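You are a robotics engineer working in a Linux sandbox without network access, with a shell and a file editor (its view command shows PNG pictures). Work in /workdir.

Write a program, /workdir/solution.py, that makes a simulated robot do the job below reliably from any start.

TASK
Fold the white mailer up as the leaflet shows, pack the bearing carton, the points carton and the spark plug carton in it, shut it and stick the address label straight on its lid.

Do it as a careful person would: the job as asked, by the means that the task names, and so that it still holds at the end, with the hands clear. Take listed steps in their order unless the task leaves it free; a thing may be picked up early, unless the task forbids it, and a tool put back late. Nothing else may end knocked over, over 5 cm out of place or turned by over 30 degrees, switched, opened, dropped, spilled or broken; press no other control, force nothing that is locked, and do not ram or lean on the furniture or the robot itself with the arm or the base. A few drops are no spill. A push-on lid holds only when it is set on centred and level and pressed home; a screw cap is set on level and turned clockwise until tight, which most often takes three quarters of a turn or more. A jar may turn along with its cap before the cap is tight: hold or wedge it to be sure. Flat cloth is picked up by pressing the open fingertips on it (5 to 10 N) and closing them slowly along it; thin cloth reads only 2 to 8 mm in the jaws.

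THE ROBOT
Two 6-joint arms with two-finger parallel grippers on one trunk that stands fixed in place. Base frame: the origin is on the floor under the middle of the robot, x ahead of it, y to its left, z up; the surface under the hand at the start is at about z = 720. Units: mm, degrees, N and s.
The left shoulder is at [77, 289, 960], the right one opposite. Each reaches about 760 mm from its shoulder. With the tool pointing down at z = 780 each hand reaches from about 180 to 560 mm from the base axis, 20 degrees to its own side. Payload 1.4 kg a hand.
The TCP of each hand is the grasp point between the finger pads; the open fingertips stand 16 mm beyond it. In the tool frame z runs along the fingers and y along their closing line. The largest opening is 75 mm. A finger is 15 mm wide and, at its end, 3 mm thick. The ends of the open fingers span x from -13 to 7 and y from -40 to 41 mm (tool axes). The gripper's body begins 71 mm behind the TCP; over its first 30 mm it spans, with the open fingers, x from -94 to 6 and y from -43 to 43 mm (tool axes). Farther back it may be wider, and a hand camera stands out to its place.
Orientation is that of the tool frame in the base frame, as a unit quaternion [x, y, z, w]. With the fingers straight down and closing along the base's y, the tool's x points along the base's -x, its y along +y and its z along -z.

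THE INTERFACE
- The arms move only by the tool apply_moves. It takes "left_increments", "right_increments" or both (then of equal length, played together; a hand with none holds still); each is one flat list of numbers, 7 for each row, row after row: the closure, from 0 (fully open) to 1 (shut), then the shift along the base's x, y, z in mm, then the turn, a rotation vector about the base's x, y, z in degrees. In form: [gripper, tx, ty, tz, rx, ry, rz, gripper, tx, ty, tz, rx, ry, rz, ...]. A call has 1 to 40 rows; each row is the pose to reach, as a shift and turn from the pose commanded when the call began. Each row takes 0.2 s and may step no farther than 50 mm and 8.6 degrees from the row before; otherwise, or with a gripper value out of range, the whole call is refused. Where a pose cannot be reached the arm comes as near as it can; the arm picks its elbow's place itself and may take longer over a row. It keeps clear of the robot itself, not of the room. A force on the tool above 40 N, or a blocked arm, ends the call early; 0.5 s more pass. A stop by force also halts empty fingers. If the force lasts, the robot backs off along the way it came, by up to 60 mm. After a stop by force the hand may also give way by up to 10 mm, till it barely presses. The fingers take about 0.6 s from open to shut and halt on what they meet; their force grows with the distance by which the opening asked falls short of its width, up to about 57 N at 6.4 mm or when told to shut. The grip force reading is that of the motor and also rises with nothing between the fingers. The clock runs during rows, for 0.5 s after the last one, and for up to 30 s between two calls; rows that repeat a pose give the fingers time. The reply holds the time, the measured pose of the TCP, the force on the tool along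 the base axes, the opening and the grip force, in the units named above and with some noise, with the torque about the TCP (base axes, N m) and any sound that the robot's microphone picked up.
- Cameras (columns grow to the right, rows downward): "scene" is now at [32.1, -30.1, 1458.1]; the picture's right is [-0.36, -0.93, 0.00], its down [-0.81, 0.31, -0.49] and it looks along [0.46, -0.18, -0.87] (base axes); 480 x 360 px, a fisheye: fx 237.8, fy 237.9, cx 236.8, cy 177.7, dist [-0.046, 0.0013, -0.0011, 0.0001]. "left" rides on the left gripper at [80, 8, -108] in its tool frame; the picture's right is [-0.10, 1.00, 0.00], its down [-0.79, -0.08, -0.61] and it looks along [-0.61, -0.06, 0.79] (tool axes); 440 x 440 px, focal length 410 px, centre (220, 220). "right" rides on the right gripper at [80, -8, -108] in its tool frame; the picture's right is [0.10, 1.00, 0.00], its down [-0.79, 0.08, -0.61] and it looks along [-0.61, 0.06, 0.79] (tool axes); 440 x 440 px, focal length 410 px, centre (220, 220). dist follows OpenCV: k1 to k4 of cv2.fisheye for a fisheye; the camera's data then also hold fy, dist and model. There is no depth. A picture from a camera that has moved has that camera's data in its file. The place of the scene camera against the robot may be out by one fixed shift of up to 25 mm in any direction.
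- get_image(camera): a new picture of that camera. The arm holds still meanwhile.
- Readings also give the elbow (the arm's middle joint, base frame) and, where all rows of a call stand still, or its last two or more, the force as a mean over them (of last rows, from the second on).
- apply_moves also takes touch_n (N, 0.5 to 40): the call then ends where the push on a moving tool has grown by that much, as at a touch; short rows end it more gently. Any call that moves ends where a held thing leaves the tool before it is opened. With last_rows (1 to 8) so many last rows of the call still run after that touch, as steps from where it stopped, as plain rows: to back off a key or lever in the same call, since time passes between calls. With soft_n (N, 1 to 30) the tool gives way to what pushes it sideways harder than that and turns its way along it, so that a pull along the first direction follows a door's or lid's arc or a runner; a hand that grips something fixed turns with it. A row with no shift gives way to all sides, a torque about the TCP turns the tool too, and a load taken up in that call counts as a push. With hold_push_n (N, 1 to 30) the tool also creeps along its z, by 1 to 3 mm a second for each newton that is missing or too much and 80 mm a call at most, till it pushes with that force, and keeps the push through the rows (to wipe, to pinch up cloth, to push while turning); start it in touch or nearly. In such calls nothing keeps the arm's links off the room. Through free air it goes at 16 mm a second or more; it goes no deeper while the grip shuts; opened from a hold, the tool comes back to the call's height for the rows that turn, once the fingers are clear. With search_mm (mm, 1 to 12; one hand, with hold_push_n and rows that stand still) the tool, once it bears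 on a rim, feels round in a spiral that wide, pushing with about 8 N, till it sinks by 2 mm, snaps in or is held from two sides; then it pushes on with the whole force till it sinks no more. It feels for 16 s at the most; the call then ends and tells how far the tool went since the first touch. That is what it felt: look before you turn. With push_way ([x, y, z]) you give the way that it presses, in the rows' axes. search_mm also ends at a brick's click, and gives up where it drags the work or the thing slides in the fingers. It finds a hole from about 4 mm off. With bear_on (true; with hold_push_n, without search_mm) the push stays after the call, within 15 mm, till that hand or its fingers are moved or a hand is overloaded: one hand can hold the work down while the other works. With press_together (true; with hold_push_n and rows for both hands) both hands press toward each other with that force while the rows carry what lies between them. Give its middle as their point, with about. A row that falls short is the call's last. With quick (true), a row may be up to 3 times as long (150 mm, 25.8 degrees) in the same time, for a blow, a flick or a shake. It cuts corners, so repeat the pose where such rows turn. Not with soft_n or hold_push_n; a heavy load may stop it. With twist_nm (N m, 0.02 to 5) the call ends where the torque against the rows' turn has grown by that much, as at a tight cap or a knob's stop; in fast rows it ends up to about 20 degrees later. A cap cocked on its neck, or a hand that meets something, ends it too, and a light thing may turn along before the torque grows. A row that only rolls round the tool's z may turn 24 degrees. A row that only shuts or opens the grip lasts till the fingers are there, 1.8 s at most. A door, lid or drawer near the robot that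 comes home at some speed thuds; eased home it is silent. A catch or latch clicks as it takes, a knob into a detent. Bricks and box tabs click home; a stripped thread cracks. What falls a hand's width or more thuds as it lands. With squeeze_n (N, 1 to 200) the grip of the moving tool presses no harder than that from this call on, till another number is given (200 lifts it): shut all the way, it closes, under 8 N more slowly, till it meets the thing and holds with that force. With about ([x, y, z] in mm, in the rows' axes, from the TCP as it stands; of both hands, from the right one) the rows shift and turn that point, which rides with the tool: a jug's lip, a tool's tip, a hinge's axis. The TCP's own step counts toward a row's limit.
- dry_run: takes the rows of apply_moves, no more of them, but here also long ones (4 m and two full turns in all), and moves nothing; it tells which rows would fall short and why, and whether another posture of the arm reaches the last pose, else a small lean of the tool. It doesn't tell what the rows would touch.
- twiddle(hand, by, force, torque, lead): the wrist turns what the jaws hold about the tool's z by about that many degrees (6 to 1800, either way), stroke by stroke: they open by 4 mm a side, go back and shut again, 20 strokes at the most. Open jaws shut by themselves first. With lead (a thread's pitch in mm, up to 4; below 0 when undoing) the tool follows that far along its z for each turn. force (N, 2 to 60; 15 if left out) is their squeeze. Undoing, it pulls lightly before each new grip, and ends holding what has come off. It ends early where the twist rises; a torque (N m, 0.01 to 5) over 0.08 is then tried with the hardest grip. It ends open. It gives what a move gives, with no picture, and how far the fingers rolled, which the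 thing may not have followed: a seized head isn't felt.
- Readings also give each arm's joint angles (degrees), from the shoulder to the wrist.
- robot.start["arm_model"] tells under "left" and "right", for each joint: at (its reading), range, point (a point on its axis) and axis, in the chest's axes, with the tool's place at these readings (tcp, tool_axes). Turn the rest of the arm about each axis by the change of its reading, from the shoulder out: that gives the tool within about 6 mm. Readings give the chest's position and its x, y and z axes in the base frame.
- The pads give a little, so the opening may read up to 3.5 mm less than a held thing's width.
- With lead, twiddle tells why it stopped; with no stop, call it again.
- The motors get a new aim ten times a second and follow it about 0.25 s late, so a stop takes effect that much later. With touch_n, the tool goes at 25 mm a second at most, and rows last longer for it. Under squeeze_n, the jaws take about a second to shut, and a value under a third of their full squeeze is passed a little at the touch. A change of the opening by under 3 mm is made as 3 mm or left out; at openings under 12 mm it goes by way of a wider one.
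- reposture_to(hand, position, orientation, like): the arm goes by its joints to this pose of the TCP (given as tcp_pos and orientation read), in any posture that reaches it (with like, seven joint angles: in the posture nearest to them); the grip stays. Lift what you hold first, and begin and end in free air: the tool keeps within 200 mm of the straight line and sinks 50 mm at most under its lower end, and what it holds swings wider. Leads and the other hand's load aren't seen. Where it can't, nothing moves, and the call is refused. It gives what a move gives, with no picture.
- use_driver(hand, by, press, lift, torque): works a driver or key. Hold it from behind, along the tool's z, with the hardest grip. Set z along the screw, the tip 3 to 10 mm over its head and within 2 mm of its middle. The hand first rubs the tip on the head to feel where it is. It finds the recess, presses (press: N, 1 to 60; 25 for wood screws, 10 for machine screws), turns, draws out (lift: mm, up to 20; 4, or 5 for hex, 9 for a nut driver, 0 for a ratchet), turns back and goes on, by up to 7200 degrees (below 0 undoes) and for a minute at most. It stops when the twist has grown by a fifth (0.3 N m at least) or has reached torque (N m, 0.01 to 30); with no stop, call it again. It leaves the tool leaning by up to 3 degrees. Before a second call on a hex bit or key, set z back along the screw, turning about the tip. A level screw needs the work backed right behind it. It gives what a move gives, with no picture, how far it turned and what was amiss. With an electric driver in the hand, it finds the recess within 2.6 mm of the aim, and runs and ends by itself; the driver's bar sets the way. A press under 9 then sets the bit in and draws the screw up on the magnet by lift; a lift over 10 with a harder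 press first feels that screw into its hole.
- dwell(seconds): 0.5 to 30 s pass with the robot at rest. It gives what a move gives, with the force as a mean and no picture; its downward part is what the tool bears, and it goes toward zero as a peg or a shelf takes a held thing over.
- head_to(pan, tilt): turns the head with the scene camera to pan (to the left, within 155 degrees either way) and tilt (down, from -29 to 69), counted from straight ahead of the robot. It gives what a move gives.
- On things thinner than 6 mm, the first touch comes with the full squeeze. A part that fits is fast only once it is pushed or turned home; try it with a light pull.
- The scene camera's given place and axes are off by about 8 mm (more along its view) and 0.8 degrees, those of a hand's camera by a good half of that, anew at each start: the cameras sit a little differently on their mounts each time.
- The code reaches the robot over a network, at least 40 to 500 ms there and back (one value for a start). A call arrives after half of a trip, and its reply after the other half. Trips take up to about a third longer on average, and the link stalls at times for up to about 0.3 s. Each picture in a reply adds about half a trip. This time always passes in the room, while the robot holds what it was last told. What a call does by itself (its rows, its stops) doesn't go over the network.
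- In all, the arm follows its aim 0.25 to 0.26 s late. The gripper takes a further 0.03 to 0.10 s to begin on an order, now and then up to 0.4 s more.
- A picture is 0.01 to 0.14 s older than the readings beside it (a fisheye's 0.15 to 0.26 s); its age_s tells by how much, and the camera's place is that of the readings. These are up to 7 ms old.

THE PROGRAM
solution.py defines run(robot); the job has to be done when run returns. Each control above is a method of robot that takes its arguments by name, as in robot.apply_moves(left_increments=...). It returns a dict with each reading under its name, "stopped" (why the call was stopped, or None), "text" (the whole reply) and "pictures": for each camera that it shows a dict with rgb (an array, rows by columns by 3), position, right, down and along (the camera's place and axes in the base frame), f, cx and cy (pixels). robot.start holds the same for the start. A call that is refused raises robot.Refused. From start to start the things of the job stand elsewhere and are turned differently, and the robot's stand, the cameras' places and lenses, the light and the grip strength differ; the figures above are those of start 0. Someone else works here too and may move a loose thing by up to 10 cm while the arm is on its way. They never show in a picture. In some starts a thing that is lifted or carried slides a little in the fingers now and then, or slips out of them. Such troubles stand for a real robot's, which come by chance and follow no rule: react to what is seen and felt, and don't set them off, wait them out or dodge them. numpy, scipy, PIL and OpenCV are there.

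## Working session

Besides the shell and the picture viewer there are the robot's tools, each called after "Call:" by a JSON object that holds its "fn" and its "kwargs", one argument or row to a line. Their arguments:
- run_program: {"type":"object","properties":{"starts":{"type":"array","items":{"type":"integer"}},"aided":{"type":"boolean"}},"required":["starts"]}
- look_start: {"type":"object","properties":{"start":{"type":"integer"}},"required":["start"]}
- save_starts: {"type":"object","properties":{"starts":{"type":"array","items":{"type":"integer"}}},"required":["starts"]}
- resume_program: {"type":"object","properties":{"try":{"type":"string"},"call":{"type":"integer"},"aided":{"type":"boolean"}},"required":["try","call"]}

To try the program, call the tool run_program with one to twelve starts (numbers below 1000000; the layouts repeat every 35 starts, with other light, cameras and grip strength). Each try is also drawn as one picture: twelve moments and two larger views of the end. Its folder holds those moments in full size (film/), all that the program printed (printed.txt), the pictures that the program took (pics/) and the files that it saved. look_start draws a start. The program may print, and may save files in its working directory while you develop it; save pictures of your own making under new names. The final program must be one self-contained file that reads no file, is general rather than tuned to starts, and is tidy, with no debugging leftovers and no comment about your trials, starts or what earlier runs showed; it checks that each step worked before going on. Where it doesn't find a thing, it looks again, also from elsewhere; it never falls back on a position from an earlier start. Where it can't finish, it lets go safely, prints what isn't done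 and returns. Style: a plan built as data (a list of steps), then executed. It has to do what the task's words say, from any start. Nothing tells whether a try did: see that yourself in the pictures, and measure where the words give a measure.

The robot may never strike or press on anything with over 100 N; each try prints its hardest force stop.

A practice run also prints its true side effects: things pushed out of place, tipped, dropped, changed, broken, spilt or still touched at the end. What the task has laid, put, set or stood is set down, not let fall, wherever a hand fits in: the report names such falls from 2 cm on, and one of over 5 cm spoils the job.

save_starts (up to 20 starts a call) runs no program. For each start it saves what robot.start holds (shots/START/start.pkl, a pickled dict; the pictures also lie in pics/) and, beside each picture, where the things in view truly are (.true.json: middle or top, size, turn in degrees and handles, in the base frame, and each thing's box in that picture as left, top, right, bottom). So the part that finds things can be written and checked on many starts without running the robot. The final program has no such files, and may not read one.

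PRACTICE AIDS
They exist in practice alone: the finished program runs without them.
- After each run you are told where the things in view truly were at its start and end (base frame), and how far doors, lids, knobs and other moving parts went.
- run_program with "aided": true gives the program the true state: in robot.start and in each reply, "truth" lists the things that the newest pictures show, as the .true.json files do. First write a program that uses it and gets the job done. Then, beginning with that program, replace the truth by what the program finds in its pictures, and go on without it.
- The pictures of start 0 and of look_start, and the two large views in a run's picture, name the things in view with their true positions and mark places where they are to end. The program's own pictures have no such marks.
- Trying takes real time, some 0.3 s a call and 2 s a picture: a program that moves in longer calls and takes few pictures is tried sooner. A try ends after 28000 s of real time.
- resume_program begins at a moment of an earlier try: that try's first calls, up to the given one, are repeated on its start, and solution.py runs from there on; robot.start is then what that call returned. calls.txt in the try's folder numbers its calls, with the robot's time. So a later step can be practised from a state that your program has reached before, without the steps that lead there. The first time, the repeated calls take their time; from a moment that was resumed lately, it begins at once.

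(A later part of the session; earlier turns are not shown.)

```bash
cd /workdir; wc -l src/*.py; cat dev/x.py; ls runs | tail -8
```

```text
   152 src/a_geom.py
   364 src/b_arm.py
    54 src/b_box.py
   352 src/c_see.py
    74 src/d_cal.py
   308 src/e_job.py
   363 src/e_place.py
   424 src/f_fold.py
   203 src/g_lid.py
   163 src/h_label.py
   127 src/k_plan.py
  2584 total
def run(robot):
    go(robot,8)
105_start61
105_start62
105_start64
105_start65
105_start66
105_start69
106_start45
107_start69
```

```bash
cd /workdir; cat src/f_fold.py
```

```text
# ---------------------------------------------------------------- folding

OUT, BACK = np.array([-1.0, 0, 0]), np.array([0, 1.0, 0])


def prise(job, arm, panel, reach, along, leans, camera, angle):
    """Lifts a panel's edge off the table: one finger stands behind its crease, the other closes on its edge."""
    hinge, behind = crease(panel, {}), 9
    span = min(reach + behind + 10, OPEN + 4)

    def leaning(lean, a, span=None, height=0, out=0):
        chord = np.array([reach * cos(a) + behind, reach * sin(a) - CARD])
        return (hinge @ shift(out - behind, along, CARD / 2 + height + 5 * abs(sin(lean)))
                @ ry(-np.degrees(np.arctan2(chord[1], chord[0])))
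                @ tool(((span or np.linalg.norm(chord)) / 2, 0, 0), (0, sin(lean), -cos(lean)), (0, camera, 0)))

    lean = job.handiest(arm, leans, lambda lean: [leaning(lean, 0), leaning(lean, angle)])
    pose = partial(leaning, lean)
    press, grip = between(abs(lean), ((0, 29, 1.01), (20, 22, 0.77), (38, 19, 0.8)))

    def push(down, lift):
        standing = rotate(hinge, (0, (down - lift) * sin(lean / 3.5), -down))
        return np.r_[standing + lift * UP, np.cross(rotate(hinge, (-(reach + behind) / 2, 0, 0)), standing - lift * UP)]

    job.swing(arm, Way(pose(0, span, 80), span - 4))
    job.confirm()
    #@ job.look(arm)
    job.move(arm, pose(0, span, 8))
    job.rig.settle(arm)
    press = min(press, MOST_GIVE / np.linalg.norm(arm.softness() @ rotate(job.frame, unit(push(1, 0)[:3]) * (arm.side, 1, 1))))
    squeeze = press * grip * job.firmer.get((arm, panel), 1)
    #@ print('   prise press',round(press,1),lean,round(squeeze,1))
    job.move(arm, pose(0, span), Way(push=push(press / 1.8, -press / 4)), speed=25)
    job.move(arm, Way(pose(0, reach + behind + 3), reach + behind - 4), speed=25, squeeze_n=squeeze)
    job.rig.grip(arm, 0, squeeze)
    #@ brief(job,'caught',arm,'')
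    slid = arm.opening < reach - 1.5
    job.firmer[arm, panel] = job.firmer.get((arm, panel), 1) * (0.88 if slid else 1.1)
    if arm.opening > 0.7 * reach:
        job.move(arm, *[Way(pose(a), push=push(press, 3)) for a in steps(0, angle, 6)], speed=25)
        job.rig.wait(8)
    lifted = arm.opening > 0.7 * reach
    #@ brief(job,'prised',arm,'','fW','Llidwing','LinW','LWtop','RinW','RWtop')
    job.move(arm, Way(push=push(8, 0)), speed=50)
    job.rig.grip(arm, span - 4)
    job.move(arm, SLACK, pose(angle * 0.75, span, 12, 3), pose(angle / 2, span, 28, 10), pose(angle / 3, span, 60, 14), speed=50)
    job.stand_off(arm)
    if not lifted:
        raise Failed("the edge slipped from the finger")
    job.angles[panel.replace("left", arm.name)] = 0.56 * (angle - 9)


def prise_side(job, arm):
    prise(job, arm, "left inner", 59.2, 0, (-20,), 1, 44)


def prise_front(job, arm):
    prise(job, arm, "front", 61, -45, (0,), -1, 33)


def prise_wing(job, arm):
    prise(job, arm, "left wing", 52.2, -188, range(-18, -39, -4), 1, 36)


def hold_down(job, arm, point, width, lean, force=19):
    """Holds the mailer down at a point of its floor with a hand whose fingers run down along lean."""
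    along = np.r_[lean, -np.sqrt(1 - np.dot(lean, lean))]
    aside = -unit(np.r_[lean, 0])
    pose = lambda height, back=0: tool(np.r_[point, height] + back * aside, along, aside)
    job.swing(arm, Way(pose(100, 20), width))
    job.confirm()
    job.move(arm, pose(55), pose(14, -6))
    job.rig.settle(arm)
    job.move(arm, pose(5), Way(push=force * np.r_[0.4 * along[:2], -1]), speed=40)
    job.confirm()
    return lambda: job.move(arm, SLACK, pose(20, 3), pose(70, 40), pose(120, 55), shift(x=-210) @ pose(130, 55))


def hold_floor(job, arm, x):
    """Holds a mailer whose front and back walls stand down by its floor, with shut fingers."""
    pose = lambda height=0: shift(x, 0, 3 + height) @ heading(60, 57, 150)
    job.swing(arm, Way(pose(10) @ shift(z=-130), 0))
    job.confirm()
    job.move(arm, pose(10) @ shift(z=-130), pose(10))
    job.rig.settle(arm)
    job.move(arm, pose(), Way(push=(1, 1, -17)), speed=40)
    job.confirm()
    return lambda: job.move(arm, SLACK, pose(10), pose(10) @ shift(z=-130))


def fold_front(job, arm, top=148):
    """Raises the front wall with a finger under its edge, and creases it by bending it well past upright."""
    hinge = crease("front", {})

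    def spot(a):
        """Where the finger bears on the wall, in the crease's frame."""
        return apply(ry(-a), (np.interp(a, (70, 110), (50, 46)), -45, -1.4))

    def fork(a, out=0, height=0, width=None):
        tilt, usual = between(a, ((15, 30, 24), (70, 14, 24), (80, 14, 28), (110, 14, 40)))
        along = unit((-sin(tilt), np.interp(a, (15, 35, 80, 105, 125), (0, -0.15, 0.05, 0.35, 0.7)), -cos(tilt)))
        point = apply(ry(-a), (61, -45, -1.4)) + 11 * along if a < 90 - tilt else spot(a)
        return Way(hinge @ by_finger(tool(point + [out, 0, height], along, (0, -1, 0)), (1, 0, 0), width or usual), width or usual)

    def pushing(a, force=None):
        normal = rotate(hinge @ ry(-a), UP)
        return Way(fork(a).tip, fork(a).width, (force or np.interp(a, (20, 140), (3.5, 6.5))) * normal, loose=bool(force) * normal)

    release = hold_down(job, job.other(arm), (-63, 55), OPEN, (sin(42), 0))
    first = np.clip(job.angles["front"], 11, 100)
    job.swing(arm, fork(first, 16, 60, 24 + first / 4))
    #@ job.look(arm)
    job.move(arm, fork(first, 16, 0, 24 + first / 4))
    job.rig.settle(arm)
    job.move(arm, fork(first, 12, -3), fork(first, 0, -3), pushing(first + 9), speed=30)
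    #@ job.assume=lambda s:{'front':20+s*100}; TOUCH.add('front')
    job.follow(arm, *map(pushing, steps(first + 9, 120, 10)), most=8)
    a, force, arm.extra = 120, 5.0, np.zeros(3)
    for _ in range(14):
        x, _, z = apply(inv(job.frame @ hinge) @ arm.tip @ inv(arm.wanted) @ job.frame @ hinge, spot(a))
        reached = np.degrees(np.arctan2(z, x))
        #@ brief(job,'front %.0f r%.0f %.1f N'%(reached,np.hypot(x,z),force),arm,'','fW','LfE'); job.assume={'front':reached}
        if reached > top:
            break
        a, force = reached + 5, min(force + np.clip((a - reached) / 4, 0, 1.2), 14)
        job.follow(arm, pushing(a, force), most=2, speed=50)
    job.rig.wait(10)
    #@ brief(job,'front',arm,'','fW'); job.assume=lambda s:{'front':top-s*(top-80)}
    job.move(arm, *[Way(fork(a).tip, fork(a).width, (0, 0, 0)) for a in steps(a, 92, 12)], speed=60)
    #@ job.assume={'front':85}
    job.move(arm, fork(88, width=12), fork(74, width=6), speed=40)
    #@ brief(job,'eased',arm,'','fW')
    job.move(arm, fork(82, 8, width=22), fork(82, 8, 70, 22))
    job.angles["front"] = 84
    release()
    job.stand_off(*job.arms)


def fold_back(job, arm, top=155):
    """The back wall has no free edge, so it is raised by the lid's left wing."""
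    if job.angles.get("back", 0) > 68:
        return
    helper = job.other(arm)
    #@ job.assume={'front':93}; TOUCH.update(['left wing','lid']); K=('fW','bW','lid','Llidwing')

    def angles(a):
        return {"back": a, "left wing": np.interp(a, (0, 45, 90, 125), (28, 22, 10, -12)),
                "lid": np.interp(a, (0, 15, 45, 60, 138, 165), (0, 11, 11, 7, 7, -30))}

    def jaws(a, point, dip, skew, width):
        """The jaws round the wing, with the lower finger's tip at a point of the lid's frame."""
        lid = folded("lid", angles(a))
        along = rotate(lid, (cos(skew) * cos(dip), sin(skew), -cos(skew) * sin(dip)))
        normal = rotate(lid, (sin(dip), 0, cos(dip)))
        return by_finger(tool(apply(lid, point), along, np.cross(along, normal)), -normal, width - 3)

    def fork(a):
        x, y, z, dip, skew, width = (np.interp(a, (4, 15, 35, 56), values) for values in (
            (-92, -90, -90, -90), (198, 196, 190, 184), (-6, -4, -3, -2), (38, 32, 24, 22), (20, 15, 0, -22), (28, 22, 16, 14)))
        return Way(jaws(a, (x, y, z), dip, skew, width), width, rotate(rx(a), 2.8 * UP))

    pinch = lambda a, dip=None: jaws(a, (-90, 184, -1), angles(a)["left wing"] if dip is None else dip, -22, 3)

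    def raised(a):
        radial = rotate(rx(a + 4), BACK)
        return Way(pinch(a), 0, rotate(rx(a + 4), 3.2 * UP) - np.interp(a, (56, 75, 95), (0, 2, 11)) * radial, loose=radial)

    def lowered(a, share=1.0, dip=None):
        return Way(pinch(a, dip), 0, share * np.array([0, -0.8, -np.interp(a, (100, 138), (11, 7))]), loose=UP)

    release = hold_down(job, helper, (5, 0), OPEN, (0, sin(38)))
    #@ job.assume={'front':93,'left wing':14}
    entry = [jaws(0, (x, y, z), dip, 20, 30) for x, y, z, dip in (
        (-156, 184, 2.5, 50), (-134, 186, 2.5, 48), (-122, 188, 2.5, 46), (-114, 190, 3, 42), (-106, 193, 4, 40),
        (-99, 196, 5, 38), (-94, 198, 6, 38))]
    job.swing(arm, Way(shift(z=60) @ entry[0], 30))
    #@ job.look(arm)
    job.move(arm, shift(z=3) @ entry[0])
    job.rig.settle(arm)
    job.move(arm, *entry[:2], speed=30)
    #@ brief(job,'under',arm,'',*K); job.assume=None
    job.follow(arm, *entry[2:], speed=40)
    #@ job.assume=lambda s:{'front':93,**angles(56*s)}
    job.follow(arm, *map(fork, [*steps(0, 16, 4), *steps(16, 56, 7)]), most=5)
    #@ job.assume={'front':93,**angles(56)}
    job.move(arm, Way(pinch(56), 8), speed=40)
    job.rig.grip(arm, 0, 30)
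    arm.extra = np.zeros(3)
    #@ brief(job,'pinch',arm,'',*K); job.assume=lambda s:{'front':93,**angles(56+39*s)}
    job.follow(arm, *map(raised, steps(56, 95, 7)), most=2)
    #@ job.assume={'front':93,**angles(95)}
    release()
    #@ job.assume=lambda s:{'front':93,**angles(95+43*s)}
    job.follow(arm, *map(lowered, steps(95, 138, 6.5)), most=2)
    #@ brief(job,'138',arm,'',*K); job.assume={'front':93,**angles(138)}

    def presser(a, force=0, height=0):
        point = apply(folded("back", {"back": a}), (-45, 61.5 + 50, -1 - height))
        return Way(tool(point, (sin(35), -0.15, -cos(35)), OUT), 0, force * unit((0, -0.5 * sin(a), -1)))

    job.angles.update(angles(138))
    job.swing(helper, Way(shift(-110, 0, 60) @ presser(138, height=40).tip, 0))
    job.move(helper, presser(138, height=25))
    job.move(helper, presser(138, 5), speed=40)
    #@ job.assume=lambda s:{'front':93,**angles(138+(top-138)*s)}; TOUCH.add('back')
    pressed = *steps(138, top, 5), top, top
    job.rig.follow(job.placed({arm: [Way(pinch(a), push=(0, 0, np.interp(a, (138, 155), (-4, 2)))) for a in pressed],
                               helper: [presser(a, np.interp(a, (138, 155), (9, 11.5))) for a in pressed]}), most=3)
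    job.rig.wait(10)
    #@ brief(job,'pressed',helper,'',*K); job.assume=lambda s:{'front':93,**angles(top+(138-top)*s)}
    job.rig.move(job.placed({arm: [lowered(138)], helper: [presser(138)]}), speed=40)
    #@ job.assume={'front':93,**angles(138)}
    job.move(helper, presser(138, height=25), shift(-170, 0, 80) @ presser(138, height=25).tip)
    #@ job.assume=lambda s:{'front':93,**angles(138-55*s)}
    job.move(arm, lowered(125, 0.7, -8), lowered(110, 0.5, -4), lowered(100, 0.3, -2), lowered(92, 0.2, 0), lowered(83, 0, 0), speed=60)
    #@ brief(job,'returned',arm,'',*K); job.assume={'front':85,'back':83}
    job.move(arm, SLACK)
    job.rig.grip(arm, 26)
    job.draw_back(arm, 75, speed=60)
    job.angles.update(back=85, lid=0)
    job.stand_off(*job.arms)


STANDING = {"front": 90, "back": 90}


EAR_SWEEPS = {      # the ear's angle, how far out and how high on it the fingers push, and their heading
    "back": ((-72, 54, 28, 6, 52, 120), (-30, 46, 26, 2, 46, 100), (20, 42, 20, -2, 40, 85), (50, 42, 16, 10, 38, 95),
             (80, 42, 14, 26, 35, 110), (110, 42, 13, 41, 32, 118), (135, 42, 13, 50, 34, 122), (165, 42, 13, 62, 33, 126)),
    "front": ((-65, 44, 16, 50, 65, 70), (-10, 44, 10, 58, 58, 80), (15, 44, 11, 58, 50, 68), (35, 44, 12, 50, 50, 75),
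              (60, 44, 14, 35, 53, 80), (85, 44, 15, 12, 56, 68), (110, 42, 16, -4, 60, 30), (135, 42, 16, -14, 58, 5),
              (165, 42, 14, -26, 52, -20))}
# Once a side wall holds the front wall, the fingers may push higher up, which keeps the wrist off the lid.
HIGH_SWEEP = EAR_SWEEPS["front"][:5] + (
    (85, 44, 17, 26, 58, 72), (110, 42, 20, 22, 62, 62), (135, 42, 24, 12, 68, 46), (163, 44, 28, 2, 77, 27))


def fold_ear(job, arm, wall, sweep):
    """Sweeps an ear into the mailer with shut fingers, low down, where the push hardly tilts its wall."""
    name, first, top = "left %s ear" % wall, sweep[0][0], sweep[-1][0]

    def stick(a, back=0):
        reach, height, *turns = between(a, sweep)
        point = apply(folded(name, {wall: 86, name: a}), (-100 - reach, (62 + height) * (1 if wall == "back" else -1), -5))
        return shift(*point) @ heading(*turns) @ shift(z=-back)

    #@ K=('LfE','LbE','RfE','RbE','bW','fW'); sd=arm.name; nm=name.replace('left',sd); TOUCH.add(nm); base=dict(job.assume)
    job.move(arm, Way(stick(first, 60), 0), stick(first))
    for a in steps(first, top, 15):
        #@ job.assume={**base,nm:max(base[nm],a-8)}
        job.follow(arm, stick(a), most=5)
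        if np.linalg.norm(arm.extra) > 4.5 and gap(arm.tip, arm.wanted)[0] > 15:
            raise Failed("the %s ear jams" % wall)
    job.rig.wait(8)
    #@ brief(job,name[5:],arm,'',*K); job.assume=lambda s:{**base,nm:max(95,top-s*(top-70))}
    job.move(arm, *[Way(stick(a), push=(0, 0, 0)) for a in steps(top, 70, 20)])
    #@ job.assume={**base,nm:95}
    job.move(arm, stick(70, 80))


WALL_GRIPS = {      # on the flat blank: the grip, and the push that it takes there to hold the wall upright
    "front": (tool((-68, -100, CARD / 2), (sin(32), cos(32), 0), OUT), 4.0),
    "back": (tool((-90, 184, CARD / 2), (cos(22), -sin(22), 0), -BACK), 1.8)}


def set_wall(job, arm, name, first, last):
    """Takes the front wall by its top, or the back wall by the lid's wing, and turns it from about first to last."""
    grasp, force = WALL_GRIPS[name]
    pose = lambda a, back=0: folded(name, {name: a}) @ grasp @ shift(z=-back)
    #@ K=('LfE','LbE','RfE','RbE','bW','fW','lid','Llidwing'); TOUCH.add(name); base=dict(job.assume); job.assume={**base,name:first}
    job.swing(arm, Way(pose(first, 75), 70))
    job.move(arm, pose(first))
    job.rig.grip(arm, 0, 20)
    #@ brief(job,'gripped',arm,'',*K); job.assume=lambda s:{**base,name:first+s*(last-first)}
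    job.follow(arm, *[Way(pose(a), push=rotate(folded(name, {name: a}), np.interp(a, (76, 94), (0, force)) * UP))
                      for a in (*steps(first, last, 6), last)], most=force / 2)
    job.rig.wait(4)
    #@ brief(job,'righted',arm,'',*K); job.assume={**base,name:min(last,90)}
    job.angles[name] = min(last, 90)
    job.move(arm, Way(pose(job.angles[name]), push=(0, 0, 0)))
    job.rig.grip(arm, 40)
    job.draw_back(arm, 75)


def fold_ears(job, arm):
    #@ job.assume=dict(job.angles)
    free = job.angles.get(job.other(arm).name + " outer", 0) < 45
    release = hold_floor(job, job.other(arm), -24 if free else -12)
    job.swing(arm, Way(shift(-190, 110, 130) @ heading(6, 52, 120), 0))
    fold_ear(job, arm, "back", EAR_SWEEPS["back"])
    fold_ear(job, arm, "front", EAR_SWEEPS["front"] if free else HIGH_SWEEP)
    job.angles.update({arm.name + " front ear": 92, arm.name + " back ear": 92})
    if free:
        for name in STANDING:       # folding an ear pushes its wall out
            set_wall(job, arm, name, 76, 94)
    release()
    job.stand_off(*job.arms)
    #@ brief(job,'ears',arm,'scene','LfE','LbE','RfE','RbE','bW','fW')


def side_jaws(x, z, tilt, lean, width, y=0, push=None):
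    """Jaws across the side wall. The inner finger's tip is at x, y and z; with a tilt, the outer finger's is lower."""
    T = tool((x, y, z), (sin(tilt) * cos(lean), sin(lean), -cos(tilt) * cos(lean)), -BACK)
    return Way(T @ shift(0, np.sign(T[:3, 1] @ OUT) * width / 2, 0), width, push)


def finger_of(job, arm):
    """How far in and how high the inner fingertip of a hand astride a side wall is."""
    tips = apply(inv(job.frame) @ arm.tip, [(0, -arm.opening / 2, 0), (0, arm.opening / 2, 0)])
    return (tips[:, 0] * arm.side).max(), tips[:, 2].max()


def raise_side(job, arm):
    """Raises the flat side wall with a finger under its edge, and pushes on till it bends in over the ears."""
    def pushing(outer, top, inner, reach, force, drag=0.0):
        panel = folded("left inner", {"left outer": outer, "left top": top, "left inner": inner})
        x, _, z = apply(panel, (-171 - reach, 0, -2))
        return side_jaws(x, z, *between(outer, ((0, 45, 0, 0), (20, 42, 2, 0), (50, 35, 14, 20), (90, 25, 28, 52))),
                         push=rotate(panel, (-drag, 0, force)))

    #@ K=[k.replace('L',arm.name[0].upper()) for k in ('LoutW','LWtop','LinW','bW','fW')]; sd=arm.name; TOUCH.update([sd+' inner',sd+' outer',sd+' top'])
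    #@ A=lambda f,t,i:{k.replace('left',sd):v for k,v in {**STANDING,'left outer':f,'left top':t,'left inner':i,'left front ear':90,'left back ear':90}.items()}; job.assume=A(0,0,19)
    job.swing(arm, side_jaws(-245, 84, 45, 0, 0))
    job.move(arm, side_jaws(-245, 8, 45, 0, 0))
    job.rig.settle(arm)
    job.move(arm, side_jaws(-213, 4, 45, 0, 0), speed=40)
    #@ job.assume=lambda s:A(90*s,5,25)
    job.follow(arm, *[pushing(a, 5, 25, np.interp(a, (40, 90), (32, 20)), 2.2) for a in (0, 5, *range(10, 91, 10))], most=4)
    #@ brief(job,'up',arm,'',*K); job.assume=A(90,15,32)
    job.move(arm, pushing(90, 5, 25, 14, 3))
    job.move(job.other(arm), Way(push=(6, 1, -18)))
    for force in np.arange(7, 18, 1.5):
        job.move(arm, pushing(90, 15, 32, 14, force, 1.5), speed=30)
        job.rig.wait()
        #@ brief(job,'%.1f %s'%(force,np.round(finger_of(job,arm))),arm,'',*K)
        #@ if globals().get("MOCK"): return
        if finger_of(job, arm)[0] > -80:
            return
    raise Failed("the side wall doesn't roll")


def catch_side(job, arm):
    """Pushes a side wall that has been rolled and has sprung back upright again, with the fingers astride it."""
    #@ job.assume=None
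    job.swing(arm, side_jaws(-135, 140, 35, 28, 62))
    job.move(arm, side_jaws(-112, 78, 35, 28, 62))
    job.move(job.other(arm), Way(push=(4, 1, -18)))
    job.follow(arm, *[side_jaws(x, 78, tilt, 28, width, push=(force, 0, 0)) for x, tilt, width, force in (
        (-98, 34, 62, 1), (-84, 32, 60, 2), (-70, 29, 56, 3), (-58, 25, 52, 3.5))], most=3)


def roll_side(job, arm):
    """Rolls the upright side wall down over the ears, till it lies between the fingers."""
    def astride(z, force):
        x, tilt = between(z, ((20, -90, 0), (26, -79, 5), (32, -70, 10), (40, -63, 16), (50, -59, 22), (70, -58, 25)))
        return side_jaws(x, z, tilt, 28, (x + 105) / cos(tilt), push=(np.interp(z, (25, 55), (0, 3.5)), 0.25 * force, -force))

    #@ K=[k.replace('L',arm.name[0].upper()) for k in ('LoutW','LWtop','LinW','bW','fW')]; job.assume=None
    force, z = 5.0, 78.0
    for _ in range(25):
        job.move(arm, astride(z - 7, force), speed=40)
        job.rig.wait()
        last, z = z, finger_of(job, arm)[1]
        force = np.clip(force + (6 - last + z) / 5, 3, 14)
        #@ brief(job,'%.1f %s'%(force,np.round(finger_of(job,arm))),arm,'',*K)
        #@ if globals().get('MOCK') and _>6: break
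        if z < 28:
            break
    job.move(job.other(arm), Way(push=(1, 1, -17)))
    #@ job.assume={k.replace('left',arm.name):v for k,v in {**STANDING,'left outer':90,'left top':80,'left inner':100,'left front ear':90,'left back ear':90}.items()}


def seat_side(job, arm):
    """Closes the rolled wall up, so that its tabs stand over their slots, and presses it down till they click.

    For that the hand leans so far that its body lies on the wall's top.
    """
    def close_up():
        for squeeze in (12, 20, 30):
            job.rig.grip(arm, 0, squeeze)
            #@ brief(job,'seat close %d'%squeeze,arm,'',*K,wait=0)
            if arm.opening < 11:
                break

    #@ K=[k.replace('L',arm.name[0].upper()) for k in ('LoutW','LWtop','LinW','bW','fW')]
    job.move(arm, side_jaws(-93, 28, 0, 28, 13, push=(0, 0, 0)), speed=30, squeeze_n=12)
    close_up()
    for _ in range(4):
        width = max(20, arm.opening + 5)
        job.rig.grip(arm, width)
        job.move(arm, side_jaws(width - 110, 30, 0, 48, width, 30, (0, 0, 0)), speed=40)
        job.rig.settle(arm, within=1.5, tries=2)
        #@ brief(job,'leant',arm,'',*K,wait=0)
        close_up()
        snug = max(arm.opening + 1, 8.5)            # loose enough for the wall to slide in the fingers
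        job.rig.grip(arm, snug + 10)
        job.rig.grip(arm, snug)
        for force in (10, 16, 21, 25):
            job.move(arm, Way(side_jaws(-95, 17, 0, 48, 10, 30).tip, push=(0, 0, -force, 70 * force, 0, 0)), speed=40)
            job.rig.wait()
            #@ brief(job,'seat press %d'%force,arm,'',*K,wait=0)
            if "click" in job.rig.heard and force > 10:
                job.move(arm, SLACK)
                return
        job.move(arm, SLACK)
    raise Failed("the side wall's tabs don't click")


def fold_side(job, arm):
    here, across = (job.angles.get(side.name + " outer", 0) for side in (arm, job.other(arm)))
    if here > 80 and "click" in job.rig.heard:
        return
    release = hold_floor(job, job.other(arm), -40 if across < 45 else -14)
    job.rig.heard = ""
    (raise_side if here < 25 else catch_side)(job, arm)
    roll_side(job, arm)
    #@ if X.pop('abort side '+arm.name,0): raise Failed('test')
    seat_side(job, arm)
    job.rig.grip(arm, 30)
    job.move(arm, side_jaws(-85, 32, 0, 48, 30, 30), side_jaws(-85, 110, 0, 40, 30))
    job.angles.update({arm.name + " outer": 90, arm.name + " top": 80, arm.name + " inner": 100})
    #@ job.assume=None
    release()
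    job.stand_off(*job.arms)
```

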